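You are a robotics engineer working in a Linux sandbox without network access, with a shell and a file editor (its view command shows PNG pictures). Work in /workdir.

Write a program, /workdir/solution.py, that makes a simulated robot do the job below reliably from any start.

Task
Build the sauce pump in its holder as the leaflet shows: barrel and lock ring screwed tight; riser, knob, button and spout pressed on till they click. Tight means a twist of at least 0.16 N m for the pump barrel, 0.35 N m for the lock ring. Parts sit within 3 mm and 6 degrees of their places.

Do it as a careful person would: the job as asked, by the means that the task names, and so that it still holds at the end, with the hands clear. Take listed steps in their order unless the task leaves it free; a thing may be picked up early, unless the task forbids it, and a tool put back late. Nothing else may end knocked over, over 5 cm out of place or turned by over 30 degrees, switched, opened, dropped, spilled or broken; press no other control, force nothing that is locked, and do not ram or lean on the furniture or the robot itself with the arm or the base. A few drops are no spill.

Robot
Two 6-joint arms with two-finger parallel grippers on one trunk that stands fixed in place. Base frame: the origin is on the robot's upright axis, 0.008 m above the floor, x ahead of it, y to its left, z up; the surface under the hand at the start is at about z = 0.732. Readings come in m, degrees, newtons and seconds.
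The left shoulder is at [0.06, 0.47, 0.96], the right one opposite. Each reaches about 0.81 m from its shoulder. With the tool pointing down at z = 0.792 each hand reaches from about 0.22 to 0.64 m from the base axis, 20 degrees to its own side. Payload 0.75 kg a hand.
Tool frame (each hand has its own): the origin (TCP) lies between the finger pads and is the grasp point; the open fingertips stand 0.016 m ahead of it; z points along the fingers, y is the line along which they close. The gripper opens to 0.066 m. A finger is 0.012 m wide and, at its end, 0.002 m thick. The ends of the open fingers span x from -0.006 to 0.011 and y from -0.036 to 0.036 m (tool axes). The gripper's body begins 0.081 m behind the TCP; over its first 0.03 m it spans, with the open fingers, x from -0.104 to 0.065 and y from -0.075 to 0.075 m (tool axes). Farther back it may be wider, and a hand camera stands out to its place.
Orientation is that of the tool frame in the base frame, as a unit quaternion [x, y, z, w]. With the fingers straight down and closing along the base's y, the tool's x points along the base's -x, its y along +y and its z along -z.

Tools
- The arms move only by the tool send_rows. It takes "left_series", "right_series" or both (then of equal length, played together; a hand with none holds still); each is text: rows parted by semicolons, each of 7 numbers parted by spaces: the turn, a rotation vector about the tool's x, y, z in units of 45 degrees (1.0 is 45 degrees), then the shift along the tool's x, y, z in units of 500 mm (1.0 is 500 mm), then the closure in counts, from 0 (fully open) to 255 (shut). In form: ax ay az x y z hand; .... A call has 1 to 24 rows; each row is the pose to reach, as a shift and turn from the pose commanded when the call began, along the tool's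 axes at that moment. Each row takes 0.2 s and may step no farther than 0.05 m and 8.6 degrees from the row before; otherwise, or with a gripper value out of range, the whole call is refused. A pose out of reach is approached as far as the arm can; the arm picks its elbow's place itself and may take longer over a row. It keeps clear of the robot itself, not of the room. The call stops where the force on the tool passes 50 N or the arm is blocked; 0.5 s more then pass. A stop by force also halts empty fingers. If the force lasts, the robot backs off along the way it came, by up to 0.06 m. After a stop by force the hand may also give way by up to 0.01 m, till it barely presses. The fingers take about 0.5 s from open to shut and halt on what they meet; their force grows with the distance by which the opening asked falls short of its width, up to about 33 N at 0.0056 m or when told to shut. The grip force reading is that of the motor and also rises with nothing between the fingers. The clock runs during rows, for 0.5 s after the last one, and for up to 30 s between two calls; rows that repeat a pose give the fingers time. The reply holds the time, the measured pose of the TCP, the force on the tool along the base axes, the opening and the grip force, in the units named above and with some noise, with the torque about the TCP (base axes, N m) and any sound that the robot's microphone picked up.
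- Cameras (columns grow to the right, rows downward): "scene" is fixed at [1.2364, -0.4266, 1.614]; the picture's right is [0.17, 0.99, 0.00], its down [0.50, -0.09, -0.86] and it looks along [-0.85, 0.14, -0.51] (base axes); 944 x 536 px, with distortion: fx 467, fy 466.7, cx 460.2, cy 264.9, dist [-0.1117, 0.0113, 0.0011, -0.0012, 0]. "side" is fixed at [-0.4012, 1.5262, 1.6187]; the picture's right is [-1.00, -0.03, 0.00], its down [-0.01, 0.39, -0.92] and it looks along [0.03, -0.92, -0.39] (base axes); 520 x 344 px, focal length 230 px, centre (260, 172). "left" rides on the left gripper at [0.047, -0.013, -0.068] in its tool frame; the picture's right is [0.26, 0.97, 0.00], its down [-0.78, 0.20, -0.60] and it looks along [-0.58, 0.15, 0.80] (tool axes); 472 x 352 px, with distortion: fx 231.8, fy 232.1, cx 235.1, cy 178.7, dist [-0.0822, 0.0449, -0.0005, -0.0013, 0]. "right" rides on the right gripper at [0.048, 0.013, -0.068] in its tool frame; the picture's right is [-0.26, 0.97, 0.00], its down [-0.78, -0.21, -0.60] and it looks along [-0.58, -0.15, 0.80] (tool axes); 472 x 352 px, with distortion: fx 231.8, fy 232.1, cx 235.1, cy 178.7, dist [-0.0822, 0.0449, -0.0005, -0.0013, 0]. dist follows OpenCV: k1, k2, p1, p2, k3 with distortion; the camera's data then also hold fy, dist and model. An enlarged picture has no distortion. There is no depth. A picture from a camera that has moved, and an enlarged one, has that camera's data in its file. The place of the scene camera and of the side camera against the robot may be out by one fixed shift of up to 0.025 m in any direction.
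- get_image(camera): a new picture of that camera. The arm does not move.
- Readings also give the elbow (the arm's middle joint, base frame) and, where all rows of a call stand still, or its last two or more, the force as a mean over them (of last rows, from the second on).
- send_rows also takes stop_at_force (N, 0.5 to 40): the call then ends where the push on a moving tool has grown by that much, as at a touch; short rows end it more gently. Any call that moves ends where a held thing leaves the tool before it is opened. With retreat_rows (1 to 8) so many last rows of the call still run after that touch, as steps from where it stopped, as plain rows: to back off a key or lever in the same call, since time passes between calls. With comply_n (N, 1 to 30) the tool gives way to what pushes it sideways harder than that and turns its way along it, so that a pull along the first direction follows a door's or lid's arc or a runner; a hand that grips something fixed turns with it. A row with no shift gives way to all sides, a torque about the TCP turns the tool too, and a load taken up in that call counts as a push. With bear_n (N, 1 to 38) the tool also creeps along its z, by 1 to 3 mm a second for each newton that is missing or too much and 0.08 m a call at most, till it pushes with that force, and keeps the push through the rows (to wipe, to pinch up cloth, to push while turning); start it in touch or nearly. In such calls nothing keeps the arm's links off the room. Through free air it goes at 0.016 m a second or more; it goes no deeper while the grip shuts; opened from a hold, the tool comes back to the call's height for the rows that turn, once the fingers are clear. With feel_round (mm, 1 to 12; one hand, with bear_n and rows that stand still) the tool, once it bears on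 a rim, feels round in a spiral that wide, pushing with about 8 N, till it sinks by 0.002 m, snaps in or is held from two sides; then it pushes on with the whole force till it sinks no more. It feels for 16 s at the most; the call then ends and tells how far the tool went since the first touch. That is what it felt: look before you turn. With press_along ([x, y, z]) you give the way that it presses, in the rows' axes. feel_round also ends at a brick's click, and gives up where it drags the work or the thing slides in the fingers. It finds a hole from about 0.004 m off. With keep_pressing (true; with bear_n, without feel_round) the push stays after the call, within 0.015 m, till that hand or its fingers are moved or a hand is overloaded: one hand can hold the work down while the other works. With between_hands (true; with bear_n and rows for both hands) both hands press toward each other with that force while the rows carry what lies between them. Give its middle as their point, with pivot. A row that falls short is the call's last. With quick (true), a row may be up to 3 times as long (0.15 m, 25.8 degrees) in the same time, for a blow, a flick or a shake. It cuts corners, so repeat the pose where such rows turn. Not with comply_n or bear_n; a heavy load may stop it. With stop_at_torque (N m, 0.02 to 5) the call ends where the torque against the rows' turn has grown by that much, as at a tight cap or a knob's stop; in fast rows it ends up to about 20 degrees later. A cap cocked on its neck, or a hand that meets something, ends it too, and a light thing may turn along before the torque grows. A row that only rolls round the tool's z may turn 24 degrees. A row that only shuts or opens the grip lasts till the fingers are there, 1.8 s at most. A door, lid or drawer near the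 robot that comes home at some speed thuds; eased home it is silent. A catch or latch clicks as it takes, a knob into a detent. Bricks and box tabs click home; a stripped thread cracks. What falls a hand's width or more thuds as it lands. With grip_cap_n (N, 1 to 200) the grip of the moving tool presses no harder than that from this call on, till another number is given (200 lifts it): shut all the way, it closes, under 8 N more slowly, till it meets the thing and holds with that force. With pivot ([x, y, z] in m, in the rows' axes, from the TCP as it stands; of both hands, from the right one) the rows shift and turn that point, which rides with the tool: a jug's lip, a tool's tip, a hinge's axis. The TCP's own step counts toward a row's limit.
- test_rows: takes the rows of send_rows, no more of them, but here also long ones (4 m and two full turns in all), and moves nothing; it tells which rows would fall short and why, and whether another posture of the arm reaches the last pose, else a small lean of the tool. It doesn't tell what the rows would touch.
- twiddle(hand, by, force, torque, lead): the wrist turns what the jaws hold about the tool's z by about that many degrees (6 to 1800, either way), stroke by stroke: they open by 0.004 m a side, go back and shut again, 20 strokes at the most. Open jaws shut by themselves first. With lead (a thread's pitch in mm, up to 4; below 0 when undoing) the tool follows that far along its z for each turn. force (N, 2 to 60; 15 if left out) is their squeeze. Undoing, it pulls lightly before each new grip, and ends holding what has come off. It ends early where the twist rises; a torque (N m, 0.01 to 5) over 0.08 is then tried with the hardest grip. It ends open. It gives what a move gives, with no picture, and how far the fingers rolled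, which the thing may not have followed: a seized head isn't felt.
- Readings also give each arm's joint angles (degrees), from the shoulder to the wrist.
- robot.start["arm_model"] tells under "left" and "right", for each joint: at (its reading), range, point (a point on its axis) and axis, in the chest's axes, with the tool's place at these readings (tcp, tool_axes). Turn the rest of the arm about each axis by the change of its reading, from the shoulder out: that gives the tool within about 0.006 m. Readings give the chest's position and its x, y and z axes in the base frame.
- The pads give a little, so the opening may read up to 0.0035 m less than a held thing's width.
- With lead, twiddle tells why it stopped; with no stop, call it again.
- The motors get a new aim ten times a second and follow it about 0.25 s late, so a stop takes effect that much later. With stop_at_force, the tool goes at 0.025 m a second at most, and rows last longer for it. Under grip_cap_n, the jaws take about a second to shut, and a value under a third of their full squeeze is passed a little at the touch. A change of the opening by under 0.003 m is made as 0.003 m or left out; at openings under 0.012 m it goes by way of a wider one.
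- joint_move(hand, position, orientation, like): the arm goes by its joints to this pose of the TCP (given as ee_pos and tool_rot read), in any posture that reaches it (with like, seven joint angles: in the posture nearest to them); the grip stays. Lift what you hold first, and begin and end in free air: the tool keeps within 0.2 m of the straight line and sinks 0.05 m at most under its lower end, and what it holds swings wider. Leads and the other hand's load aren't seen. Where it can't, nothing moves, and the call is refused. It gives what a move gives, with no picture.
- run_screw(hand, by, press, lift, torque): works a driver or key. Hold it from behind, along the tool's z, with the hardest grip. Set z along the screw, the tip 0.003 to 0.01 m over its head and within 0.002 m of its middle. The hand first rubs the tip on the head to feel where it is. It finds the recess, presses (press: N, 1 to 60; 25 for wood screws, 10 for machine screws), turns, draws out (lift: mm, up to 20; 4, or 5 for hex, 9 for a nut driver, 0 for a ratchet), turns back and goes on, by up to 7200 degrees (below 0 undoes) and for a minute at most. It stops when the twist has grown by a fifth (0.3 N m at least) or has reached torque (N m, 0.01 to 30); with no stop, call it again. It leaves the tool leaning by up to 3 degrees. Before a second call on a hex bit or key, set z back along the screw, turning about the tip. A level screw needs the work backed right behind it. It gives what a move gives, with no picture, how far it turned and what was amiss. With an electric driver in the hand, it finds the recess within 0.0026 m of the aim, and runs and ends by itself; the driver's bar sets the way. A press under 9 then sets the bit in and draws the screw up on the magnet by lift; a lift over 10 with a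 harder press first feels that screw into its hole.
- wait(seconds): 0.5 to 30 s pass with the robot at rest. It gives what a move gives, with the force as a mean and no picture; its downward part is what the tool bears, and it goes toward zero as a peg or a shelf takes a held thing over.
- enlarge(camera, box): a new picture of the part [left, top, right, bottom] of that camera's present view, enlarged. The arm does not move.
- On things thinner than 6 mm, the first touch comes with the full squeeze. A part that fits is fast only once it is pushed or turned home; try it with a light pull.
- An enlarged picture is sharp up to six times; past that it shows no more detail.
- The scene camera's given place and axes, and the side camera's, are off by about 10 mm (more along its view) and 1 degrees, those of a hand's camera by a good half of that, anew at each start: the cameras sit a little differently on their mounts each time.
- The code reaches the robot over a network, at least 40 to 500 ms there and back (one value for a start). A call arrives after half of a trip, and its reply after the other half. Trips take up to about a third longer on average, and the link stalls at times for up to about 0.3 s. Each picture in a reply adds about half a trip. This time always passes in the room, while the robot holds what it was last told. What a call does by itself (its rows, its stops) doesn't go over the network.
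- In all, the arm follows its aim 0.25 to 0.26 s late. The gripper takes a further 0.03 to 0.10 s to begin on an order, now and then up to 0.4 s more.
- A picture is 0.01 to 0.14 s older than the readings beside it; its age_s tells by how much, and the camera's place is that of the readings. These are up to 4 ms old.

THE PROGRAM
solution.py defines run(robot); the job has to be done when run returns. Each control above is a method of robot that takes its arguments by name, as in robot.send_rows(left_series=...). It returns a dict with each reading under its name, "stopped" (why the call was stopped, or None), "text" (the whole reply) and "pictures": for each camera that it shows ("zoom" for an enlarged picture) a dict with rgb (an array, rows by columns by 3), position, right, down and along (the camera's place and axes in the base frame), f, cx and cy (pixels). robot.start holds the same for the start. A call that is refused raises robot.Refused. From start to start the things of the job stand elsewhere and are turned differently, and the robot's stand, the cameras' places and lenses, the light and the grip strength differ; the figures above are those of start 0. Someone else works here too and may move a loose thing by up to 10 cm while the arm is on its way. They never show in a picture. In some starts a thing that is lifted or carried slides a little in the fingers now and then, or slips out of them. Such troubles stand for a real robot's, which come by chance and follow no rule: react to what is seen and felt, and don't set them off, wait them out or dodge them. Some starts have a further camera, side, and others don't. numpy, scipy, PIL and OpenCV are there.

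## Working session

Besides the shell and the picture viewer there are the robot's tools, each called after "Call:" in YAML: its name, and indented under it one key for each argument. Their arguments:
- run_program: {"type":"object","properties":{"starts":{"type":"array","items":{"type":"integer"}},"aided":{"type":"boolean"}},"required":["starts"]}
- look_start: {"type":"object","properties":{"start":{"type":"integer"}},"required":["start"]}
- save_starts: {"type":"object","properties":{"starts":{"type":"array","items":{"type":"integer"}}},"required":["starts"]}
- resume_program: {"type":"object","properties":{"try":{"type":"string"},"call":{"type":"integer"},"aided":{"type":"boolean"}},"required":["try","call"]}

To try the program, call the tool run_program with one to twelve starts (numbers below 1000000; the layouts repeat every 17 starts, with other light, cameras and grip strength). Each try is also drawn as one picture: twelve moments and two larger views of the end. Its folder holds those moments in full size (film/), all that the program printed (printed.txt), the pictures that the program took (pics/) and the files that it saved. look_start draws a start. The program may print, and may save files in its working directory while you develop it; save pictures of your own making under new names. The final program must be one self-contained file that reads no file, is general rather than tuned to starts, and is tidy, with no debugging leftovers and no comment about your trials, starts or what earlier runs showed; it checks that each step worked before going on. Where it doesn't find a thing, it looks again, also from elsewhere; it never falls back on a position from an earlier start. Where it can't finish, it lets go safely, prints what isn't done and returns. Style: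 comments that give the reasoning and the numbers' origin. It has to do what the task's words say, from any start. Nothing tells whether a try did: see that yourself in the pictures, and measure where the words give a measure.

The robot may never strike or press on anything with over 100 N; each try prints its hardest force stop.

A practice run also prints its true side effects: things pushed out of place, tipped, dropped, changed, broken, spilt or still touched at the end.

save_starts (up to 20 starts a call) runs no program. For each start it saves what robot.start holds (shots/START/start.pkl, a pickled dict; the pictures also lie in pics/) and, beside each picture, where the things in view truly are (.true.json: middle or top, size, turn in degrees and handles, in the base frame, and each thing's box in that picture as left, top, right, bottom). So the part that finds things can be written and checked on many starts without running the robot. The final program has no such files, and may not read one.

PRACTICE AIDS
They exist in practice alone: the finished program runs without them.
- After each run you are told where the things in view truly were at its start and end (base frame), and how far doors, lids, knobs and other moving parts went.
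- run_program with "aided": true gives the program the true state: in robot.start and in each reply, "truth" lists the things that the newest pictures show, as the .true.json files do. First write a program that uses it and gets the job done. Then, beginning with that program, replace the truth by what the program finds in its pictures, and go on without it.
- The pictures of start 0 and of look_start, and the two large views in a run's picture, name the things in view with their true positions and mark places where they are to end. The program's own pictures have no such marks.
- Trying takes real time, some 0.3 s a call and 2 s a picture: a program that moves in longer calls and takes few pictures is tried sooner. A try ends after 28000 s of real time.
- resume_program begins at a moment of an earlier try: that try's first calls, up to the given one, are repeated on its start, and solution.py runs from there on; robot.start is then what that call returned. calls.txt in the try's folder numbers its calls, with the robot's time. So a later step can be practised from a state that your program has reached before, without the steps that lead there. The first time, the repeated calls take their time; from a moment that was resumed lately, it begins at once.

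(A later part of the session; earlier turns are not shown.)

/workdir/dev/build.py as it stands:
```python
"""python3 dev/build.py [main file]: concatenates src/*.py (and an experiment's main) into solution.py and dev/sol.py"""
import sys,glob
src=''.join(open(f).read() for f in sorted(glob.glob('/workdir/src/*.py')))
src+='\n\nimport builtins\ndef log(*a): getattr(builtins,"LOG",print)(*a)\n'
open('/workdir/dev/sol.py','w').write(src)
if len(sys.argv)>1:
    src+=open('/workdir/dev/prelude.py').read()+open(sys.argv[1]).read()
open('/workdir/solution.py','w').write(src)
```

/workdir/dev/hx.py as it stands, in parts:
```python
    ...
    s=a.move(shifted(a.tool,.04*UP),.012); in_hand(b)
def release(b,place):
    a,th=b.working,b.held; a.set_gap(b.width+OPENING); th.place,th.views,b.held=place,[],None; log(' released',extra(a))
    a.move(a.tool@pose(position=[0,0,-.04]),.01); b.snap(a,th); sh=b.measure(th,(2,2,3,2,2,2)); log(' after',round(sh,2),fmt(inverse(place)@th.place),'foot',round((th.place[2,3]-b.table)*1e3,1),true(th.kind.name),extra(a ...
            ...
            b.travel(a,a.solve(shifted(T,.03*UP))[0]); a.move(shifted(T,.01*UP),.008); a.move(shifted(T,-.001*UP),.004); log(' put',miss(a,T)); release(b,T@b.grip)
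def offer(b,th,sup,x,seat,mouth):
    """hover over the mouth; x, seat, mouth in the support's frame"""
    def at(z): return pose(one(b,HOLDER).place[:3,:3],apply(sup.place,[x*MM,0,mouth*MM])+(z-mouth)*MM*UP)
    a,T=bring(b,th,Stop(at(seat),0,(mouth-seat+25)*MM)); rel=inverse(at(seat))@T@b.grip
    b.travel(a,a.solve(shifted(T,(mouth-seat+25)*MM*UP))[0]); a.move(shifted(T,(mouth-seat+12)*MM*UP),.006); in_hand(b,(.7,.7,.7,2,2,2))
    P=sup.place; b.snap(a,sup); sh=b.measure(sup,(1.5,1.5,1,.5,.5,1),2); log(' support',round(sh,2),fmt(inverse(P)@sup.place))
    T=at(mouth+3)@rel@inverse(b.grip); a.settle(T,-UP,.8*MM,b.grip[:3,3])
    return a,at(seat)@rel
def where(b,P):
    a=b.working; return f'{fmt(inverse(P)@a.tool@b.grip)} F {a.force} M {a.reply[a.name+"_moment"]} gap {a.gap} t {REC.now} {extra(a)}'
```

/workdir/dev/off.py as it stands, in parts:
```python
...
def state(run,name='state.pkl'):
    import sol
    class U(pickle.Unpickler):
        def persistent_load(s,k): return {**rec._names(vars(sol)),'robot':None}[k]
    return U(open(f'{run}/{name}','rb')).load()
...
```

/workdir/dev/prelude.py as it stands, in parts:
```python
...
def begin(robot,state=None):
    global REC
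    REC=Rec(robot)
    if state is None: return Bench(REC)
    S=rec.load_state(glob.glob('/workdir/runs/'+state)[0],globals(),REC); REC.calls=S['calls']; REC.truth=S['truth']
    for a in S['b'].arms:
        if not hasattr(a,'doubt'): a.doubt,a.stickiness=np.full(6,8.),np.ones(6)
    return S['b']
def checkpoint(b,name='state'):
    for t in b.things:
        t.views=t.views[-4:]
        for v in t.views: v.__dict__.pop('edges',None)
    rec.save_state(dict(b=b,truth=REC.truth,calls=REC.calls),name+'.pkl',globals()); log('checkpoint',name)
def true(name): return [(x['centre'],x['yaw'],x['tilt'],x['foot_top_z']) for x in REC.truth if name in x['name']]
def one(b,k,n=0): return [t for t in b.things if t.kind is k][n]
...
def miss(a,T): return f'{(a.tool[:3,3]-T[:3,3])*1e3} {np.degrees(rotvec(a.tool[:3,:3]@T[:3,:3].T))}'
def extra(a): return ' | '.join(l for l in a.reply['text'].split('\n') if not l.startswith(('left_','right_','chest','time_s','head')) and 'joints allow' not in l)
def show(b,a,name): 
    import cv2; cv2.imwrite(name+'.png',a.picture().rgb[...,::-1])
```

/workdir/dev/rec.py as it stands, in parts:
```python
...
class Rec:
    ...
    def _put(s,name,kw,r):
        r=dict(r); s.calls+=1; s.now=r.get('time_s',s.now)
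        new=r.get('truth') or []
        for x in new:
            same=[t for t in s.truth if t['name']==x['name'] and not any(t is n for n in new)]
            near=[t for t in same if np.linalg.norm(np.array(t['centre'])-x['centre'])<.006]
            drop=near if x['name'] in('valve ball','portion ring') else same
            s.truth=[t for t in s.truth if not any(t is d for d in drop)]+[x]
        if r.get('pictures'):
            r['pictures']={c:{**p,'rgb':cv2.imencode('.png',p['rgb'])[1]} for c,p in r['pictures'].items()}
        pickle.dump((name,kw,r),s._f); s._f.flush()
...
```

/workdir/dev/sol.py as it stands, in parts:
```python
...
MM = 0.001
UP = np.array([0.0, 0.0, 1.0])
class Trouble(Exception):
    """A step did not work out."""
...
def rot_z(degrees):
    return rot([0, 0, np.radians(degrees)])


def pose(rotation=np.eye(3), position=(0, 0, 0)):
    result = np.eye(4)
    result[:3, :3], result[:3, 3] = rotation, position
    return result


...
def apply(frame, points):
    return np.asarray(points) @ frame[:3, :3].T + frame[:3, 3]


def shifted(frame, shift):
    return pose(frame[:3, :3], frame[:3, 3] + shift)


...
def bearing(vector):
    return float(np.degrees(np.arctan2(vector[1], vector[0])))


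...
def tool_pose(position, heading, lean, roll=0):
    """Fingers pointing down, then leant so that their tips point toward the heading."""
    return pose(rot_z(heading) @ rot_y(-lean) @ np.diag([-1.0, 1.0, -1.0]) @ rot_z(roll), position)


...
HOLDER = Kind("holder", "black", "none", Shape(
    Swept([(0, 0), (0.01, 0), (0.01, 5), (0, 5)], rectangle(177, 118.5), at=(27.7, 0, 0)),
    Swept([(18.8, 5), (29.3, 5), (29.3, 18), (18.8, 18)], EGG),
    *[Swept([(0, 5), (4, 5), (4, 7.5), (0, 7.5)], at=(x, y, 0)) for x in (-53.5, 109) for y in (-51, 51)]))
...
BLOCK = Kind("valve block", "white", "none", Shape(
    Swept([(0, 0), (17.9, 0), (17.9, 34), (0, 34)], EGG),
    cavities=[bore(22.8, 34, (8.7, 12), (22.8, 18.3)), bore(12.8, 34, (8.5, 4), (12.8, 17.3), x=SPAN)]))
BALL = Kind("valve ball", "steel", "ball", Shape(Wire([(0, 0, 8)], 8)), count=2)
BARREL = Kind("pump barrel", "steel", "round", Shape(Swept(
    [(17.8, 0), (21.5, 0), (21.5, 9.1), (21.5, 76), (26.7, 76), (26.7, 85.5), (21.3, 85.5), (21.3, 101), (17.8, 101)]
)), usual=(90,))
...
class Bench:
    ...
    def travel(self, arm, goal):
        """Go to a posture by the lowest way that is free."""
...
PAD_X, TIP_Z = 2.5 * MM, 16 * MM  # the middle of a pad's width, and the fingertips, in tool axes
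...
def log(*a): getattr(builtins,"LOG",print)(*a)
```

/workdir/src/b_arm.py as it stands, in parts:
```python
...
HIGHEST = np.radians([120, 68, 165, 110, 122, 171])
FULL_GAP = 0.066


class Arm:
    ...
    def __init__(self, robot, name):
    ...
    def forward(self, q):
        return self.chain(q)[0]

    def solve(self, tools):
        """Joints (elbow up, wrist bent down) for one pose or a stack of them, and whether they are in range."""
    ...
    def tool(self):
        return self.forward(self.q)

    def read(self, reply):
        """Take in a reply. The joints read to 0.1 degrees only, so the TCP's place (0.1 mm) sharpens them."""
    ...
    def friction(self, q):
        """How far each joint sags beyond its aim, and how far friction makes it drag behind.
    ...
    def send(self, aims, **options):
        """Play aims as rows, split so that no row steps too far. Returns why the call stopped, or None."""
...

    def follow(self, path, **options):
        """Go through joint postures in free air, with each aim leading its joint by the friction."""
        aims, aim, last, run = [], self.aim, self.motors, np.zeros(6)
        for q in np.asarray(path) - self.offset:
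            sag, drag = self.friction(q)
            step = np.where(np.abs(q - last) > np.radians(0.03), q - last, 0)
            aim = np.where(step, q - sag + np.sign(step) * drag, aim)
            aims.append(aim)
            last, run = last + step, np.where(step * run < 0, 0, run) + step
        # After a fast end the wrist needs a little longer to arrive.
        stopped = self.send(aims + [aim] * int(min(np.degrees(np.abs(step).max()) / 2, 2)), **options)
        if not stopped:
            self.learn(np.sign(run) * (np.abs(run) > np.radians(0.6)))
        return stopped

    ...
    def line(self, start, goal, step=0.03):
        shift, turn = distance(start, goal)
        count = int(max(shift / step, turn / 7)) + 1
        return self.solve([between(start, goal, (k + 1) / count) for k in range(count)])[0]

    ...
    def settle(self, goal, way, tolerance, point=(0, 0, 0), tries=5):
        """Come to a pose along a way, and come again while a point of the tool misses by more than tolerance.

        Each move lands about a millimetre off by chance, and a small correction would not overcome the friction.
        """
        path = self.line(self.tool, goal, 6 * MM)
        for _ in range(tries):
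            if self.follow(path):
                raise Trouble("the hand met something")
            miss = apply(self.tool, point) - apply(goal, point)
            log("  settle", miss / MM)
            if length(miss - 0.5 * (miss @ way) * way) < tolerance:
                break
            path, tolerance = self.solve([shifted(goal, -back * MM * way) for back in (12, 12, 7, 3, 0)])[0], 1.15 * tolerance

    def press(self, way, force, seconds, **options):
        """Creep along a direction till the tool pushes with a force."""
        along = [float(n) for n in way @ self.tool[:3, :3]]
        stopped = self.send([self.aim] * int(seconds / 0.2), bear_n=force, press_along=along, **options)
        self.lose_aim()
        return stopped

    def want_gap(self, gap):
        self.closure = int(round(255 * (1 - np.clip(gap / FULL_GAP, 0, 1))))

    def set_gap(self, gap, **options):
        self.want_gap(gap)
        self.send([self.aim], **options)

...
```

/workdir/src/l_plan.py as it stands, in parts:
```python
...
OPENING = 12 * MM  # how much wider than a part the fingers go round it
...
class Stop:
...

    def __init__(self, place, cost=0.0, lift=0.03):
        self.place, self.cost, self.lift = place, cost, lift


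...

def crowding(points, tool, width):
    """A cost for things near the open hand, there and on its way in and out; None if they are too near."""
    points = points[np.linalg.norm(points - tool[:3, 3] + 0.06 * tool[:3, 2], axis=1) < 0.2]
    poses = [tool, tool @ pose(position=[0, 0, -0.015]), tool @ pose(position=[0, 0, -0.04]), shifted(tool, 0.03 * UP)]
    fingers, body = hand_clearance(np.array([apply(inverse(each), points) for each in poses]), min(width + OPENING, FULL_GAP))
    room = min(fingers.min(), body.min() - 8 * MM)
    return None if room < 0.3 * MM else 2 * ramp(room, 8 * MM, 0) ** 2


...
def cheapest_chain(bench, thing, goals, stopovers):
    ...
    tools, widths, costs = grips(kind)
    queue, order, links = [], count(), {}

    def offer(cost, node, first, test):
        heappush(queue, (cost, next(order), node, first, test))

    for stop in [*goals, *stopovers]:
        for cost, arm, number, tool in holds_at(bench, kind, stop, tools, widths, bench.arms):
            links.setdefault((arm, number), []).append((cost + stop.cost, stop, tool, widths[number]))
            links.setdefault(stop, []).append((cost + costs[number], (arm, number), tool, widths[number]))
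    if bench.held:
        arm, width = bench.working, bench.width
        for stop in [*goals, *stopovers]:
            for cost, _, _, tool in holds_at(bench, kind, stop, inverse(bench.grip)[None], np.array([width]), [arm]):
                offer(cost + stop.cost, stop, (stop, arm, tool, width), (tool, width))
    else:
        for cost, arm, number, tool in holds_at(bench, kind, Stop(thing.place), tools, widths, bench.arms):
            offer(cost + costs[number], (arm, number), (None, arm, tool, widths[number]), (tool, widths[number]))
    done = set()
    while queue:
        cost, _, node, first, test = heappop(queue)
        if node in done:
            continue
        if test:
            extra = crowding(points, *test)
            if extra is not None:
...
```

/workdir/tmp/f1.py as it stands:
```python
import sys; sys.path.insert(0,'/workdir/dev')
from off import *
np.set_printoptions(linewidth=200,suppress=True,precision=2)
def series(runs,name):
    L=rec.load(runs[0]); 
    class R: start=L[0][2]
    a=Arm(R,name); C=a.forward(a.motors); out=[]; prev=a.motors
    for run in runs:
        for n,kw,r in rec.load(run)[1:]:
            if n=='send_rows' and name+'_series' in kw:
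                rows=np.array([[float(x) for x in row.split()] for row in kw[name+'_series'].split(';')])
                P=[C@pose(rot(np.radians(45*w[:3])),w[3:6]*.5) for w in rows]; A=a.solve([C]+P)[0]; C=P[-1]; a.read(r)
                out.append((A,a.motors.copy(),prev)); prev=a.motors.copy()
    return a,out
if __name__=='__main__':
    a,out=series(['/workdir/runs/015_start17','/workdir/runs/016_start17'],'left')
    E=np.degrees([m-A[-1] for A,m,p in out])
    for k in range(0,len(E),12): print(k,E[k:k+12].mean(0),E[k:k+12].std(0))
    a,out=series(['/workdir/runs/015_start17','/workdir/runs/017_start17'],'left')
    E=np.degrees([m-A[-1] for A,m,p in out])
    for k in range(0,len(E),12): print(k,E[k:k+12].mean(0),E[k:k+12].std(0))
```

Call:
resume_program:
  try: "018_start17"
  call: 126
  aided: true

```text
start 17: the program crashed; ended at 338 s after 29 calls; force stops 0; side effects: none; picture: runs/019_start17/film.png
truly, at the start (base frame, m): valve block middle [0.311, 0.306, 0.749], turned 107.0 degrees; valve ball middle [0.617, -0.13, 0.74], turned 30.0 degrees; valve ball middle [0.635, -0.217, 0.74], turned -135.0 degrees; return spring middle [0.582, 0.163, 0.754], turned 159.0 degrees; piston middle [0.398, -0.056, 0.785], turned -65.0 degrees; rod guide middle [0.35, 0.151, 0.744], turned 177.0 degrees; pump lid middle [0.369, -0.186, 0.739], turned -90.0 degrees; portion ring middle [0.447, -0.294, 0.736], turned -92.0 degrees; pump barrel middle [0.31, 0.05, 0.757], turned -131.0 degrees; riser pipe middle [0.59, -0.04, 0.747], turned 12.0 degrees; lock ring middle [0.484, 0.354, 0.743], turned -135.0 degrees; pump knob middle [0.324, -0.052, 0.743], turned -128.0 degrees; colour button middle [0.645, -0.374, 0.739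], turned 115.0 degrees; spout middle [0.619, -0.291, 0.746], turned -27.0 degrees; drying board middle [0.553, -0.225, 0.743], turned -86.0 degrees
truly, at the end (base frame, m): valve block middle [0.472, 0.028, 0.754], turned -87.0 degrees; valve ball middle [0.47, 0.057, 0.757], turned -73.0 degrees; return spring middle [0.582, 0.163, 0.754], turned 159.0 degrees; piston middle [0.398, -0.056, 0.785], turned -65.0 degrees; rod guide middle [0.35, 0.151, 0.744], turned 177.0 degrees; pump lid middle [0.369, -0.186, 0.739], turned -90.0 degrees; pump barrel middle [0.31, 0.05, 0.757], turned -131.0 degrees; riser pipe middle [0.59, -0.04, 0.747], turned 12.0 degrees; lock ring middle [0.484, 0.354, 0.743], turned -135.0 degrees; pump knob middle [0.324, -0.052, 0.743], turned -128.0 degrees; drying board middle [0.553, -0.225, 0.743], turned -86.0 degrees; pump leaflet middle [0.798, 0.024, 0.864], turned -87.0 degrees
Traceback (most recent call last):
  File "solution.py", line 1607, in run
    th=one(b,BALL,n); a,P=offer(b,th,B,x,29,34); a.move(P@inverse(b.grip),.004); log(where(b,P)); b.width=.008; release(b,shifted(P,-(17+8*n)*MM*UP)); show(b,a,f'ball{n}')
                          ~~~~~^^^^^^^^^^^^^^^^
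  File "solution.py", line 1596, in offer
    a,T=bring(b,th,Stop(at(seat),0,(mouth-seat+25)*MM)); rel=inverse(at(seat))@T@b.grip
        ~~~~~^^^^^^^^^^^^^^^^^^^^^^^^^^^^^^^^^^^^^^^^^^
  File "solution.py", line 1588, in bring
    stop,a,T,w=next_hold(b,th,[goal]); log('hold',a.name,'lean',round(angle_between(T[:3,2],-UP)),T[:3,3],'pick' if stop is None else 'goal' if stop is goal else 'put',np.degrees(a.solve(T)[0]).round())
               ~~~~~~~~~^^^^^^^^^^^^^
  File "solution.py", line 1536, in next_hold
    raise Trouble(f"the hands find no way to bring the {thing.kind.name} there")
<run_path>.Trouble: the hands find no way to bring the valve ball there
```

```bash
cd /workdir; cat $(ls -d runs/* | tail -1)/log.txt
```

```text
[127] [ 0.98  0.72 -1.06] [ 0.13 -0.29 -0.08] F [-5.5  5.5  9.1] M [0.08, -0.11, 0.0] gap 0.0551 t 296.3 
[128]  released 
[130]  after 0.6 [ 0.64  0.43 -0.91] [ 0.07  0.27 -0.11] foot 3.2 [([0.473, 0.029, 0.754], -88.0, 0, [0.737, 0.771])] 
[130] plan valve ball 2.0
[130] hold right lean 20 [ 0.64 -0.21  0.75] pick [25. 60. 53. -5. 47. 13.]
[136]  hover 0.66 [ 0.73 -0.18 -0.96] [0. 0. 0.]
[137]   settle [-2.26  0.78  0.44]
[138]   settle [-0.83  1.27  0.39]
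[139]  gap 0.0143 0.016 33.0 [-0.32  1.97  0.37] [0.09 0.1  0.03]
[141]  in hand 0.76 [-0.19  0.72 -0.11] [ 0. -0.  0.] 0.0143
[141] plan valve ball 1.7
[141] hold right lean 30 [0.47 0.06 0.78] goal [ 48.  62.  46.  17.  46. -39.]
[144]  in hand 0.78 [-0.11 -0.06  0.23] [ 0. -0. -0.] 0.0143
[145]  support 0.57 [-1.11 -0.55  1.09] [-0.09  0.01  0.35]
[146]   settle [-0.07 -2.03 -1.96]
[147]   settle [ 0.19 -1.27 -0.19]
[148]   settle [-2.32 -2.64 -5.38]
[149]   settle [-1.27 -1.29 -0.4 ]
[150]   settle [-1.87 -1.11 -3.2 ]
[151] [-3.65  1.25 -4.65] [0.28 0.78 0.36] F [-6.2 -7.6  2.4] M [-0.17, 0.07, 0.06] gap 0.0143 t 334.8 
[152]  released 
[154]  after 0.81 [-0.18  1.4   0.34] [0. 0. 0.] foot 16.7 [([0.635, -0.215, 0.74], -135.0, 0, [0.732, 0.748]), ([0.635, -0.216, 0.781], -135.0, 0, [0.773, 0.789]), ([0.471, 0.055, 0.802], -71.0, 10, [0.792, 0.812]), ([0.472, 0.054, 0.787], -71.0, 11, [0.777, 0.797]), ([0.469, 0.055, 0.778], -72.0, 10, [0.768, 0.788]), ([0.469, 0.054, 0.768], -71.0, 10, [0.758, 0.778]), ([0.617, -0.13, 0.74], 30.0, 0, [0.732, 0.748]), ([0.47, 0.057, 0.757], -73.0, 16, [0.746, 0.768])] 
[155] plan valve ball inf
```

```bash
cd /workdir; cat > tmp/f2.py <<'E'
import sys; sys.path.insert(0,'/workdir/tmp')
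from f1 import *
a,out=series(['/workdir/runs/015_start17','/workdir/runs/019_start17'],'right')
for A,m,p in out[-19:]:
    print(len(A)-1,'last3',np.degrees(A[-1]-A[max(-4,-len(A))]).round(1),'aim',np.degrees(A[-1])[:5],'e',np.degrees(m-A[-1]))
E
python3 tmp/f2.py
```

```text
22 last3 [  2.2  -0.8   1.3  -3.2  -1.8 -10.3] aim [32.25 46.95 59.9  -2.54 52.79] e [-0.17  2.28 -0.94  0.63  0.39  0.02]
23 last3 [-0.   0.1 -0.4  0.   0.3 14.3] aim [31.63 51.01 54.87 -1.99 55.68] e [ 0.09 -0.35  0.16  0.4   0.16 -0.21]
24 last3 [ 2.7  3.7  0.   0.3 -5.3 -0.9] aim [51.73 86.98 11.31 -4.51 49.44] e [-25.72 -37.43  52.1   -1.69   0.28  18.98]
1 last3 [0. 0. 0. 0. 0. 0.] aim [51.73 86.98 11.31 -4.51 49.44] e [-25.7  -37.3   51.91  -1.78   0.29  18.98]
3 last3 [-0.3  0.7  0.  -0.  -1.1 -0.5] aim [51.46 87.71 11.31 -4.55 48.3 ] e [-25.82 -34.47  48.44  -1.64   0.97  18.47]
7 last3 [-0.1  0.7  0.  -0.1 -0.8  0.2] aim [51.35 89.39 11.31 -4.65 46.46] e [-25.92 -29.46  42.39  -1.65   2.06  18.3 ]
5 last3 [-0.1  1.5  0.  -0.2  0.1 -0.1] aim [51.33 89.39 11.31 -4.5  46.86] e [-25.9  -29.1   41.69  -1.79   1.94  18.47]
1 last3 [0. 0. 0. 0. 0. 0.] aim [51.33 89.39 11.31 -4.5  46.86] e [-25.88 -28.94  41.37  -1.69   2.04  18.47]
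4 last3 [ 0.2 -1.8  0.   0.2  1.1  0. ] aim [51.6  85.99 11.31 -3.71 48.12] e [-26.37 -29.44  41.5   -1.89   4.71  17.68]
15 last3 [ 0.9  2.4  0.   2.1 -0.9 -6.3] aim [64.91 90.02 11.31 19.03 50.52] e [-16.36 -31.41  35.4   -4.62  -0.67  30.91]
3 last3 [-0.3  0.7  0.   0.3 -0.6 -0.2] aim [64.64 90.71 11.31 19.34 49.87] e [-16.19 -30.96  36.02  -4.23  -1.92  30.15]
2 last3 [ 0.2  0.3  0.   0.2 -0.7 -0.2] aim [64.85 90.97 11.31 19.57 49.19] e [-16.44 -30.34  35.8   -4.46  -1.26  30.62]
5 last3 [-0.3  2.3  0.  -1.3  0.1  0.4] aim [64.82 91.18 11.31 19.39 49.57] e [-16.31 -30.8   36.    -4.58  -1.95  30.89]
5 last3 [-0.3  2.3  0.  -1.3  0.2  0.4] aim [64.83 91.24 11.31 19.34 49.67] e [-16.33 -30.81  36.89  -3.94  -2.54  30.08]
6 last3 [-0.3  2.3  0.  -1.4  0.3  0.5] aim [64.85 91.22 11.31 19.21 49.83] e [-16.35 -30.96  36.3   -3.91  -2.21  30.4 ]
5 last3 [-0.3  2.4  0.  -1.4  0.3  0.5] aim [64.85 91.31 11.31 19.07 49.92] e [-16.32 -30.49  35.6   -3.87  -1.77  30.62]
2 last3 [-0.1  0.4  0.   0.2 -0.7 -0.5] aim [64.8  91.69 11.31 19.28 49.25] e [-16.26 -29.92  35.59  -3.97  -1.74  30.34]
1 last3 [0. 0. 0. 0. 0. 0.] aim [64.8  91.69 11.31 19.28 49.25] e [-16.4  -29.96  35.59  -3.78  -1.93  30.24]
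5 last3 [-0.5 -1.   0.  -0.1  1.2 -0.1] aim [63.96 88.71 11.31 20.91 50.97] e [-16.34 -34.81  44.5   -4.7   -4.46  29.79]
```

```bash
cd /workdir; sed -i "s#'/workdir/runs/019_start17'#'/workdir/runs/018_start17','/workdir/runs/019_start17'#; s/out\[-19:\]/out[-16:]/" tmp/f2.py; python3 tmp/f2.py
```

```text
1 last3 [0. 0. 0. 0. 0. 0.] aim [26.05 50.07 63.03 -6.82 49.14] e [-0.02 -0.39  0.19  0.52  0.59 -0.02]
3 last3 [-0.6  3.2 -2.9 -0.1 -0.7 -0.8] aim [25.46 53.28 60.16 -6.96 48.4 ] e [ 0.18 -0.04 -0.41  0.77  0.86 -0.25]
7 last3 [-0.2  3.1 -3.1 -0.  -0.2  0.1] aim [25.12 60.46 53.41 -6.97 47.81] e [ 0.32 -0.52  0.29  0.68  0.71 -0.07]
5 last3 [-0.1  4.6 -3.1  0.4 -0.  -0.5] aim [25.05 60.64 53.09 -6.65 48.29] e [ 0.37 -0.36 -0.09  0.35  0.51  0.27]
1 last3 [0. 0. 0. 0. 0. 0.] aim [25.05 60.64 53.09 -6.65 48.29] e [ 0.39 -0.2  -0.41  0.46  0.61  0.27]
4 last3 [ 0.  -3.  -0.8  0.2  3.1 -0.3] aim [25.1  54.32 52.87 -6.22 52.58] e [ 0.12  2.24 -0.06  0.63  0.24 -0.22]
15 last3 [ 2.1  2.7  1.6  2.6 -4.  -5.7] aim [48.52 58.67 48.17 14.85 48.87] e [ 0.03 -0.06 -1.45 -0.44  0.98  0.46]
3 last3 [-0.3  1.2  0.3  0.4 -1.4 -0.4] aim [48.22 59.84 48.42 15.25 47.51] e [ 0.22 -0.09 -1.09 -0.14  0.44 -0.09]
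2 last3 [ 0.4  0.8 -0.8 -0.2 -0.5  0.3] aim [48.58 60.64 47.62 15.05 47.  ] e [-0.17 -0.01 -0.52  0.05  0.93 -0.11]
5 last3 [ 0.   3.5  0.9  0.7 -1.6 -0.9] aim [48.64 60.63 48.29 15.35 46.94] e [-0.12 -0.24 -0.98 -0.54  0.68  0.48]
5 last3 [ 0.   3.6  0.9  0.7 -1.6 -0.9] aim [48.66 60.72 48.29 15.42 47.  ] e [-0.16 -0.3  -0.09 -0.02  0.13 -0.26]
6 last3 [ 0.   3.6  1.   0.7 -1.5 -0.9] aim [48.68 60.79 48.09 15.38 47.3 ] e [-0.18 -0.54 -0.48 -0.08  0.33  0.1 ]
5 last3 [ 0.   3.6  1.   0.7 -1.5 -0.9] aim [48.71 60.95 48.09 15.38 47.35] e [-0.17 -0.13 -1.18 -0.17  0.8   0.4 ]
2 last3 [ 0.   0.7  0.   0.  -1.  -0.4] aim [48.71 61.62 48.1  15.39 46.38] e [-0.17  0.16 -1.21 -0.08  1.13 -0.02]
1 last3 [0. 0. 0. 0. 0. 0.] aim [48.71 61.62 48.1  15.39 46.38] e [-0.31  0.12 -1.2   0.11  0.94 -0.12]
5 last3 [-0.5 -4.7  5.1  0.4 -0.3 -0.9] aim [47.44 51.42 57.36 16.73 45.66] e [ 0.19  2.48 -1.55 -0.53  0.84  0.33]
```

```bash
cd /workdir; cat > dev/exp_b.py <<'E'
def run(robot):
    b=begin(robot,'015_start17/state.pkl'); a=b.arms[1]
    q=np.radians([45,48,47,5,55,0]); b.travel(a,q); A=a.aim.copy()
    def e(): return np.r_[np.degrees(a.motors-A),(a.forward(a.motors)-a.forward(A))[:3,3]*1e3@rot_z(45)]
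    for tag,D,sh in (('one',[1,5,-2.5,1.5,-1.5,1.5],[1,1,0]),('rep',[1,5,-2.5,1.5,-1.5,1.5],[1,1,0,0,0,0,0]),('slow',[1,5,-2.5,1.5,-1.5,1.5],[1,1,.5,.3,.2,.15,.1,.06,.03,.01,0]),('one+',[1,5,2.5,1.5,-1.5,1.5],[1,1,0]),('only',[0,5,0,0,0,0],[1,1,0])):
        E=[]
        for k in range(14): a.send([A-np.radians(D)*s for s in sh]); E.append(e())
        E=np.array(E); log(tag,'mean',E.mean(0),'sd',E.std(0),'corr',np.corrcoef(E.T)[2,[1,4]])
    E=[]
    for k in range(24): a.send([A+np.radians([0,0,0,0,0,.002*(k+1)*(1 if k<12 else 20)])]); E.append(e())
    log((np.array(E).T[:5]*100).round().astype(int))
E
python3 dev/build.py dev/exp_b.py
```

```text
(no output)
```

Call:
resume_program:
  try: "015_start17"
  call: 110
  aided: true

```text
start 17: the program ran to its end; ended at 418 s after 95 calls; force stops 0; side effects: none; picture: runs/020_start17/film.png
truly, at the start (base frame, m): valve block middle [0.311, 0.306, 0.749], turned 107.0 degrees; valve ball middle [0.617, -0.13, 0.74], turned 30.0 degrees; valve ball middle [0.635, -0.217, 0.74], turned -135.0 degrees; return spring middle [0.582, 0.163, 0.754], turned 159.0 degrees; piston middle [0.398, -0.056, 0.785], turned -65.0 degrees; rod guide middle [0.35, 0.151, 0.744], turned 177.0 degrees; pump lid middle [0.369, -0.186, 0.739], turned -90.0 degrees; portion ring middle [0.447, -0.294, 0.736], turned -92.0 degrees; pump barrel middle [0.31, 0.05, 0.757], turned -131.0 degrees; riser pipe middle [0.59, -0.04, 0.747], turned 12.0 degrees; lock ring middle [0.484, 0.354, 0.743], turned -135.0 degrees; pump knob middle [0.324, -0.052, 0.743], turned -128.0 degrees; colour button middle [0.645, -0.374, 0.739], turned 115.0 degrees; spout middle [0.619, -0.291, 0.746], turned -27.0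 degrees; drying board middle [0.553, -0.225, 0.743], turned -86.0 degrees
truly, at the end (base frame, m): valve block middle [0.311, 0.306, 0.749], turned 107.0 degrees; valve ball middle [0.617, -0.13, 0.74], turned 30.0 degrees; return spring middle [0.582, 0.163, 0.754], turned 159.0 degrees; piston middle [0.398, -0.056, 0.785], turned -65.0 degrees; rod guide middle [0.35, 0.151, 0.744], turned 177.0 degrees; pump lid middle [0.369, -0.186, 0.739], turned -90.0 degrees; pump barrel middle [0.31, 0.05, 0.757], turned -131.0 degrees; riser pipe middle [0.59, -0.04, 0.747], turned 12.0 degrees; lock ring middle [0.484, 0.354, 0.743], turned -135.0 degrees; pump knob middle [0.324, -0.052, 0.743], turned -128.0 degrees; colour button middle [0.645, -0.374, 0.739], turned 115.0 degrees; pump leaflet middle [0.798, 0.024, 0.864], turned -87.0 degrees; drying board middle [0.553, -0.225, 0.743], turned -86.0 degrees
```

```bash
cd /workdir; cat $(ls -d runs/* | tail -1)/log.txt
```

```text
[125] one mean [-0.21 -0.3   1.46 -0.48 -0.1   0.02 -4.3  -3.86 -6.69] sd [0.13 0.35 0.68 0.13 0.46 0.16 0.94 1.31 1.32] corr [-0.93 -0.94]
[139] rep mean [-0.18  0.13  0.73 -0.36 -0.05  0.03 -2.22 -3.16 -6.64] sd [0.14 0.46 1.02 0.17 0.56 0.2  1.75 1.36 1.68] corr [-0.96 -0.93]
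[153] slow mean [-0.22  0.07  0.71 -0.24 -0.07 -0.1  -2.04 -3.26 -5.7 ] sd [0.06 0.14 0.27 0.16 0.2  0.13 0.39 0.5  1.34] corr [-0.67 -0.93]
[167] one+ mean [-0.27 -0.01  0.06 -0.31  0.04 -0.07 -0.25 -4.02 -0.46] sd [0.17 0.54 0.85 0.26 0.49 0.31 1.3  1.47 2.05] corr [-0.94 -0.95]
[181] only mean [-0.18 -0.17  0.75 -0.03 -0.3  -0.07 -1.43 -2.21 -2.75] sd [0.08 0.33 0.57 0.12 0.35 0.19 0.96 0.85 2.36] corr [-0.8  -0.89]
[205] [[-20 -20 -20 -20 -20 -20 -20 -20 -20 -20 -20 -20 -23 -23 -23 -23 -23 -23 -23 -23 -23 -23 -23 -23]
 [-50 -50 -50 -50 -50 -50 -50 -50 -50 -50 -50 -50 -16 -15 -15 -15 -21 -20 -21 -21 -21 -21 -21 -21]
 [ 97  97  97  97  97  97  97  97  97  97  97  97  89  89  89  89 110 109 110 110 110 110 110 110]
 [ 12  12  12  12  12  12  12  12  12  12  12  12  -9  -9  -9  -9  -9  -9  -9  -9  -9  -9  -9  -9]
 [-43 -43 -43 -43 -43 -43 -43 -43 -43 -43 -43 -43 -38 -38 -38 -38 -59 -61 -59 -59 -59 -59 -59 -59]]
```

```bash
cd /workdir; cat > dev/exp_b.py <<'E'
def run(robot):
    b=begin(robot,'015_start17/state.pkl'); a=b.arms[1]
    q=np.radians([45,48,47,5,55,0]); b.travel(a,q); A=a.aim.copy(); T=a.forward(A)
    def e(): return np.r_[np.degrees(a.motors-A),(a.forward(a.motors)-T)[:3,3]*1e3@rot_z(45)]
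    for sh in ([7,3,0],[6,3,1.5,.7,.3,.1,0],[6,3,1.5,1,.7,.5,.4,.3,.2,.1,0],[6,3,.3,0],[6,3,1,.05,0],[8,7,6,5,4,3,2,1,0],[6,4,3,2.5,2,1.5,1,.5,0]):
        E=[]
        for k in range(24): a.send([A-np.radians([0,4,0,0,0,0])]*2+[a.solve(shifted(T,s*MM*UP))[0] for s in sh]); E.append(e())
        E=np.array(E); log(sh,'mean',E.mean(0)[6:],'sd',E.std(0))
E
python3 dev/build.py dev/exp_b.py
```

```text
(no output)
```

Call:
resume_program:
  try: "015_start17"
  call: 110
  aided: true

```text
start 17: the program ran to its end; ended at 670 s after 169 calls; force stops 0; side effects: none; picture: runs/021_start17/film.png
truly, at the start (base frame, m): valve block middle [0.311, 0.306, 0.749], turned 107.0 degrees; valve ball middle [0.617, -0.13, 0.74], turned 30.0 degrees; valve ball middle [0.635, -0.217, 0.74], turned -135.0 degrees; return spring middle [0.582, 0.163, 0.754], turned 159.0 degrees; piston middle [0.398, -0.056, 0.785], turned -65.0 degrees; rod guide middle [0.35, 0.151, 0.744], turned 177.0 degrees; pump lid middle [0.369, -0.186, 0.739], turned -90.0 degrees; portion ring middle [0.447, -0.294, 0.736], turned -92.0 degrees; pump barrel middle [0.31, 0.05, 0.757], turned -131.0 degrees; riser pipe middle [0.59, -0.04, 0.747], turned 12.0 degrees; lock ring middle [0.484, 0.354, 0.743], turned -135.0 degrees; pump knob middle [0.324, -0.052, 0.743], turned -128.0 degrees; colour button middle [0.645, -0.374, 0.739], turned 115.0 degrees; spout middle [0.619, -0.291, 0.746], turned -27.0 degrees; drying board middle [0.553, -0.225, 0.743], turned -86.0 degrees
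truly, at the end (base frame, m): valve block middle [0.311, 0.306, 0.749], turned 107.0 degrees; valve ball middle [0.617, -0.13, 0.74], turned 30.0 degrees; return spring middle [0.582, 0.163, 0.754], turned 159.0 degrees; piston middle [0.398, -0.056, 0.785], turned -65.0 degrees; rod guide middle [0.35, 0.151, 0.744], turned 177.0 degrees; pump lid middle [0.369, -0.186, 0.739], turned -90.0 degrees; pump barrel middle [0.31, 0.05, 0.757], turned -131.0 degrees; riser pipe middle [0.59, -0.04, 0.747], turned 12.0 degrees; lock ring middle [0.484, 0.354, 0.743], turned -135.0 degrees; pump knob middle [0.324, -0.052, 0.743], turned -128.0 degrees; colour button middle [0.645, -0.374, 0.739], turned 115.0 degrees; pump leaflet middle [0.798, 0.024, 0.864], turned -87.0 degrees; drying board middle [0.553, -0.225, 0.743], turned -86.0 degrees
```

```bash
cd /workdir; cat $(ls -d runs/* | tail -1)/log.txt
```

```text
[135] [7, 3, 0] mean [-0.77 -1.57 -2.45] sd [0.02 0.21 0.48 0.11 0.29 0.14 1.   0.37 1.91]
[159] [6, 3, 1.5, 0.7, 0.3, 0.1, 0] mean [-0.96 -1.78 -3.4 ] sd [0.08 0.18 0.36 0.16 0.28 0.22 0.65 0.63 1.55]
[183] [6, 3, 1.5, 1, 0.7, 0.5, 0.4, 0.3, 0.2, 0.1, 0] mean [-1.01 -1.69 -4.49] sd [0.05 0.15 0.29 0.09 0.16 0.09 0.58 0.56 1.41]
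[207] [6, 3, 0.3, 0] mean [-1.34 -1.58 -3.55] sd [0.11 0.25 0.63 0.15 0.38 0.25 1.19 1.14 2.04]
[231] [6, 3, 1, 0.05, 0] mean [-0.7  -1.51 -3.06] sd [0.08 0.25 0.47 0.1  0.27 0.2  0.9  0.8  1.98]
[255] [8, 7, 6, 5, 4, 3, 2, 1, 0] mean [-0.73 -1.71 -3.49] sd [0.1  0.23 0.48 0.15 0.35 0.27 0.69 0.85 1.81]
[279] [6, 4, 3, 2.5, 2, 1.5, 1, 0.5, 0] mean [-1.02 -1.57 -5.16] sd [0.08 0.29 0.31 0.11 0.22 0.17 0.8  0.81 2.47]
```

```bash
cd /workdir
python3 - <<'E'
p='/workdir/src/b_arm.py'; s=open(p).read()
s=s.replace('''    def follow(self, path, **options):
        """Go through joint postures in free air, with each aim leading its joint by the friction."""
        aims, aim, last, run = [], self.aim, self.motors, np.zeros(6)
''','''    def follow(self, path, ease=False, **options):
        """Go through joint postures in free air, with each aim leading its joint by the friction."""
        aims, aim, last, run = [self.aim], self.aim, self.motors, np.zeros(6)
''')
s=s.replace('''        # After a fast end the wrist needs a little longer to arrive.
        stopped = self.send(aims + [aim] * int(min(np.degrees(np.abs(step).max()) / 2, 2)), **options)
''','''        # Ending in tiny steps halves the scatter. After a fast end the wrist needs a little longer to arrive.
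        tail = EASE if ease else [0] * int(min(1 + np.degrees(np.abs(step).max()) / 2, 3))
        stopped = self.send(aims[1:-1] + [aim - share * step for share in tail], **options)
''')
s=s.replace('FULL_GAP = 0.066\n','FULL_GAP = 0.066\nEASE = (0.5, 0.33, 0.22, 0.16, 0.12, 0.09, 0.06, 0.03, 0)\n')
s=s.replace("if self.follow(path):\n                raise Trouble(\"the hand met something\")","if self.follow(path, True):\n                raise Trouble(\"the hand met something\")")
s=s.replace("path = self.line(self.tool, goal, 6 * MM)","path = self.line(self.tool, goal, 5 * MM)")
open(p,'w').write(s)
p='/workdir/src/l_plan.py'; s=open(p).read()
s=s.replace('''def crowding(points, tool, width):''','''def crowding(points, tool, gap):''').replace("min(width + OPENING, FULL_GAP))\n    room","min(gap, FULL_GAP))\n    room")
s=s.replace("def __init__(self, place, cost=0.0, lift=0.03):\n        self.place, self.cost, self.lift = place, cost, lift","def __init__(self, place, cost=0.0, lift=0.03, opening=OPENING):\n        self.place, self.cost, self.lift, self.opening = place, cost, lift, opening")
s=s.replace("append((cost + stop.cost, stop, tool, widths[number]))","append((cost + stop.cost, stop, tool, widths[number] + stop.opening))").replace("(arm, number), tool, widths[number]))","(arm, number), tool, widths[number] + OPENING))")
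s=s.replace("(stop, arm, tool, width), (tool, width))","(stop, arm, tool, width), (tool, width + stop.opening))").replace("widths[number]), (tool, widths[number]))","widths[number]), (tool, widths[number] + OPENING))")
open(p,'w').write(s)
p='/workdir/dev/hx.py'; s=open(p).read()
s=s.replace("def release(b,place):","def release(b,place,opening=OPENING):").replace("a.set_gap(b.width+OPENING)","a.set_gap(b.width+opening)").replace("def offer(b,th,sup,x,seat,mouth):","def offer(b,th,sup,x,seat,mouth,opening=OPENING):").replace("(mouth-seat+25)*MM)); rel","(mouth-seat+25)*MM,opening)); rel").replace("at(mouth+3)","at(mouth+4)")
open(p,'w').write(s)
p='/workdir/dev/rec.py'; s=open(p).read()
s=s.replace("        for x in new:\n            same","        s.latest=new or getattr(s,'latest',[])\n        for x in new:\n            same")
open(p,'w').write(s)
p='/workdir/dev/prelude.py'; s=open(p).read()
s=s.replace("for x in REC.truth if name in x['name']]","for x in REC.latest if name in x['name']]")
open(p,'w').write(s)
E
cat dev/hx.py > dev/exp_d.py; cat >> dev/exp_d.py <<'E'
def run(robot):
    b=begin(robot,'018_start17/state.pkl'); H=one(b,HOLDER); B=one(b,BLOCK); a=b.working; P=H.place@pose(position=[0,0,5*MM])
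    a.press(-UP,6,2); log(where(b,P)); release(b,P)
    for n,x,z in((0,0,29),(1,66,34)):
        th=one(b,BALL,n); a,P=offer(b,th,B,x,z,z-4,.005); log(where(b,P)); release(b,shifted(P,(12-8*n-z)*MM*UP),.005); show(b,a,f'ball{n}')
    checkpoint(b,'balls')
    a,P=offer(b,one(b,BARREL),B,0,18.3,34); checkpoint(b,'barrel'); show(b,a,'barrel')
    a.press(-UP,6,2); log(where(b,P)); release(b,a.tool@b.grip); checkpoint(b,'barrel2')
E
python3 dev/build.py dev/exp_d.py
```

```text
(no output)
```

Call:
resume_program:
  try: "018_start17"
  call: 126
  aided: true

```text
start 17: the program ran to its end; ended at 431 s after 71 calls; force stops 0; side effects: none; picture: runs/022_start17/film.png
truly, at the start (base frame, m): valve block middle [0.311, 0.306, 0.749], turned 107.0 degrees; valve ball middle [0.617, -0.13, 0.74], turned 30.0 degrees; valve ball middle [0.635, -0.217, 0.74], turned -135.0 degrees; return spring middle [0.582, 0.163, 0.754], turned 159.0 degrees; piston middle [0.398, -0.056, 0.785], turned -65.0 degrees; rod guide middle [0.35, 0.151, 0.744], turned 177.0 degrees; pump lid middle [0.369, -0.186, 0.739], turned -90.0 degrees; portion ring middle [0.447, -0.294, 0.736], turned -92.0 degrees; pump barrel middle [0.31, 0.05, 0.757], turned -131.0 degrees; riser pipe middle [0.59, -0.04, 0.747], turned 12.0 degrees; lock ring middle [0.484, 0.354, 0.743], turned -135.0 degrees; pump knob middle [0.324, -0.052, 0.743], turned -128.0 degrees; colour button middle [0.645, -0.374, 0.739], turned 115.0 degrees; spout middle [0.619, -0.291, 0.746], turned -27.0 degrees; drying board middle [0.553, -0.225, 0.743], turned -86.0 degrees
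truly, at the end (base frame, m): valve block middle [0.472, 0.028, 0.754], turned -87.0 degrees; valve ball middle [0.474, -0.01, 0.757], turned 79.0 degrees; valve ball middle [0.471, 0.056, 0.757], turned -39.0 degrees; return spring middle [0.582, 0.163, 0.754], turned 159.0 degrees; piston middle [0.398, -0.056, 0.785], turned -65.0 degrees; rod guide middle [0.35, 0.151, 0.744], turned 177.0 degrees; pump lid middle [0.369, -0.186, 0.739], turned -90.0 degrees; portion ring middle [0.447, -0.294, 0.736], turned -92.0 degrees; pump barrel middle [0.47, 0.056, 0.813], turned 62.0 degrees; riser pipe middle [0.59, -0.04, 0.747], turned 12.0 degrees; lock ring middle [0.484, 0.354, 0.743], turned -135.0 degrees; pump knob middle [0.324, -0.052, 0.743], turned -128.0 degrees; spout middle [0.619, -0.291, 0.746], turned -27.0 degrees; pump leaflet middle [0.798, 0.024, 0.864], turned -87.0 degrees; drying board middle [0.553, -0.225, 0.743], turned -86.0 degrees; ham rose middle [0.41, -0.617, 0.744], turned -105.0 degrees
```

```bash
cd /workdir; cat $(ls -d runs/* | tail -1)/log.txt | tail -n +12
```

```text
[143]  in hand 0.8 [-0.01 -0.05  0.09] [ 0. -0.  0.] 0.0143
[144]  support 0.55 [-0.85 -0.2   1.17] [0.17 0.04 0.35]
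[145]   settle [0.22 1.5  1.03]
[146]   settle [-1.9  -3.23 -4.97]
[147]   settle [-0.44 -0.01 -0.84]
[147] [-0.35  0.39 -0.79] [-0.    0.03  0.17] F [2.2 1.9 1.8] M [-0.15, 0.06, 0.04] gap 0.0143 t 335.4 
[148]  released 
[150]  after 0.75 [-1.58  0.95  0.44] [0. 0. 0.] foot 16.5 [([0.617, -0.13, 0.74], 30.0, 0, [0.732, 0.748]), ([0.469, 0.055, 0.757], -47.0, 85, [0.745, 0.769])] 
[151] plan valve ball 2.9
[151] hold right lean 20 [ 0.62 -0.13  0.75] pick [ 30.  68.  38.   6.  55. 162.]
[155]  hover 0.49 [-0.65 -0.43  0.23] [0. 0. 0.]
[156]   settle [-0.85  0.67  0.32]
[157]  gap 0.0143 0.016 33.7 [-0.02  0.8   0.71] [ 0.14  0.18 -0.07]
[159]  in hand 0.77 [-0.79  0.62 -0.32] [ 0. -0.  0.] 0.0143
[159] plan valve ball 1.4
[159] hold right lean 20 [ 0.48 -0.01  0.79] goal [ 43.  59.  48.  18.  61. 123.]
[162]  in hand 0.82 [ 0.02 -0.01  0.1 ] [-0.  0.  0.] 0.0143
[163]  support 0.52 [ 1.57 -0.34  0.19] [-0.6   0.08  0.45]
[164]   settle [-0.54  1.63  0.62]
[165]   settle [ 0.92 -1.49 -0.82]
[166]   settle [-2.35 -1.06 -1.47]
[167]   settle [ 0.58 -3.15 -2.43]
[168]   settle [-1.22 -0.05 -1.24]
[168] [-0.86  0.87 -1.23] [ 0.21  0.35 -0.02] F [-2.6 -2.1  1.7] M [-0.12, 0.07, 0.05] gap 0.0143 t 375.3 
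[169]  released 
[171]  after 0.64 [0.07 0.79 5.2 ] [0. 0. 0.] foot 13.0 [([0.474, -0.01, 0.757], 79.0, 12, [0.747, 0.767]), ([0.471, 0.056, 0.757], -37.0, 97, [0.745, 0.768])] 
[172] checkpoint balls
[172] plan pump barrel 3.0
[172] hold left lean 45 [0.33 0.08 0.76] pick [  38.   46.   90.   54.   61. -128.]
[178]  hover 0.42 [-0.05 -0.3   0.39] [-0.36  0.01  0.  ]
[179]   settle [ 0.57 -1.67  0.21]
[180]   settle [-0.47 -0.09 -0.04]
[181]  gap 0.0534 0.0534 32.6 [ 0.33 -1.13 -0.36] [-0.12 -0.03  0.1 ]
[183]  in hand 0.53 [ 0.45  0.15 -0.06] [ 0.37 -0.21  0.31] 0.0534
[183] plan pump barrel 1.3
[183] hold left lean 40 [0.48 0.06 0.84] goal [32. 53. 57. 42. 73. 81.]
[187]  in hand 0.54 [0.04 0.07 0.05] [-0.18  0.2  -0.15] 0.0534
[188]  support 0.47 [-0.07 -0.56  0.07] [ 0.05 -0.24  0.24]
[189]   settle [ 0.73  1.51 -2.26]
[190]   settle [-1.37  1.68 -1.65]
[191]   settle [-0.1   0.97 -1.18]
[192]   settle [-0.65  0.36 -1.84]
[192] checkpoint barrel
[194] [0.67 0.97 6.24] [ 0.32 -0.33 -0.  ] F [-0.2  2.8  6.8] M [0.28, 0.21, -0.18] gap 0.0534 t 429.0 
[195]  released 
[197]  after 0.41 [-0.26 -1.31 -0.22] [-0.55  0.18 -0.  ] foot 28.8 [([0.47, 0.056, 0.813], 62.0, 0, [0.763, 0.864])] 
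[197] checkpoint barrel2
```

```bash
cd /workdir; cat dev/hx.py > dev/exp_d.py; cat >> dev/exp_d.py <<'E'
def run(robot):
    b=begin(robot,'022_start17/barrel2.pkl'); H=one(b,HOLDER); th=one(b,BARREL); a=b.working
    X=apply(th.place,[0,0,.086]); h=bearing(X-a.shoulder)
    def at(roll,z): return tool_pose(X+z*UP,h,0,roll)@pose(position=[-PAD_X,0,0])
    a.want_gap(.066); b.travel(a,a.solve(at(-120,.06))[0]); a.settle(at(-120,0),-UP,1.2*MM); z0=0
    for stroke in range(4):
        a.set_gap(0); log('grip',a.gap,miss(a,at(-120,0)))
        for r in range(-100,121,20):
            s=a.follow(a.solve([at(r-20+k*4,z0-.002) for k in range(1,6)])[0]); z0=a.tool[2,3]-X[2]
            lag=np.degrees(a.aim-a.motors)[5]
            if r%40==0 or abs(lag)>1 or extra(a): log(r,miss(a,at(r,0)),'lag',lag.round(2),a.force,a.reply['left_moment'],true('barrel'),extra(a))
            if abs(lag)>3: return
        a.set_gap(.066); z0=true('barrel')[0][3][0]-.763; a.follow(a.solve([at(r,z0+.002) for r in range(120,-121,-6)])[0])
E
python3 dev/build.py dev/exp_d.py
```

```text
(no output)
```

Call:
resume_program:
  try: "022_start17"
  call: 197
  aided: true

```text
start 17: the program ran to its end; ended at 581 s after 67 calls; force stops 0; side effects: sp block is still touched; picture: runs/023_start17/film.png
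truly, at the start (base frame, m): valve block middle [0.311, 0.306, 0.749], turned 107.0 degrees; valve ball middle [0.617, -0.13, 0.74], turned 30.0 degrees; valve ball middle [0.635, -0.217, 0.74], turned -135.0 degrees; return spring middle [0.582, 0.163, 0.754], turned 159.0 degrees; piston middle [0.398, -0.056, 0.785], turned -65.0 degrees; rod guide middle [0.35, 0.151, 0.744], turned 177.0 degrees; pump lid middle [0.369, -0.186, 0.739], turned -90.0 degrees; portion ring middle [0.447, -0.294, 0.736], turned -92.0 degrees; pump barrel middle [0.31, 0.05, 0.757], turned -131.0 degrees; riser pipe middle [0.59, -0.04, 0.747], turned 12.0 degrees; lock ring middle [0.484, 0.354, 0.743], turned -135.0 degrees; pump knob middle [0.324, -0.052, 0.743], turned -128.0 degrees; colour button middle [0.645, -0.374, 0.739], turned 115.0 degrees; spout middle [0.619, -0.291, 0.746], turned -27.0 degrees; drying board middle [0.553, -0.225, 0.743], turned -86.0 degrees
truly, at the end (base frame, m): valve block middle [0.461, 0.052, 0.773], turned -45.0 degrees; valve ball middle [0.661, 0.005, 0.74], turned 85.0 degrees; return spring middle [0.582, 0.163, 0.754], turned 159.0 degrees; piston middle [0.398, -0.056, 0.785], turned -65.0 degrees; rod guide middle [0.35, 0.151, 0.744], turned 177.0 degrees; pump lid middle [0.369, -0.186, 0.739], turned -90.0 degrees; portion ring middle [0.447, -0.294, 0.736], turned -92.0 degrees; pump barrel middle [0.48, 0.111, 0.776], turned 135.0 degrees; riser pipe middle [0.59, -0.04, 0.747], turned 12.0 degrees; lock ring middle [0.484, 0.354, 0.743], turned -135.0 degrees; pump knob middle [0.324, -0.052, 0.743], turned -128.0 degrees; spout middle [0.619, -0.291, 0.746], turned -27.0 degrees; drying board middle [0.553, -0.225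, 0.743], turned -86.0 degrees; pump leaflet middle [0.798, 0.024, 0.864], turned -87.0 degrees; ham rose middle [0.41, -0.617, 0.744], turned -105.0 degrees; ham rose middle [0.474, -0.613, 0.744], turned 110.0 degrees
```

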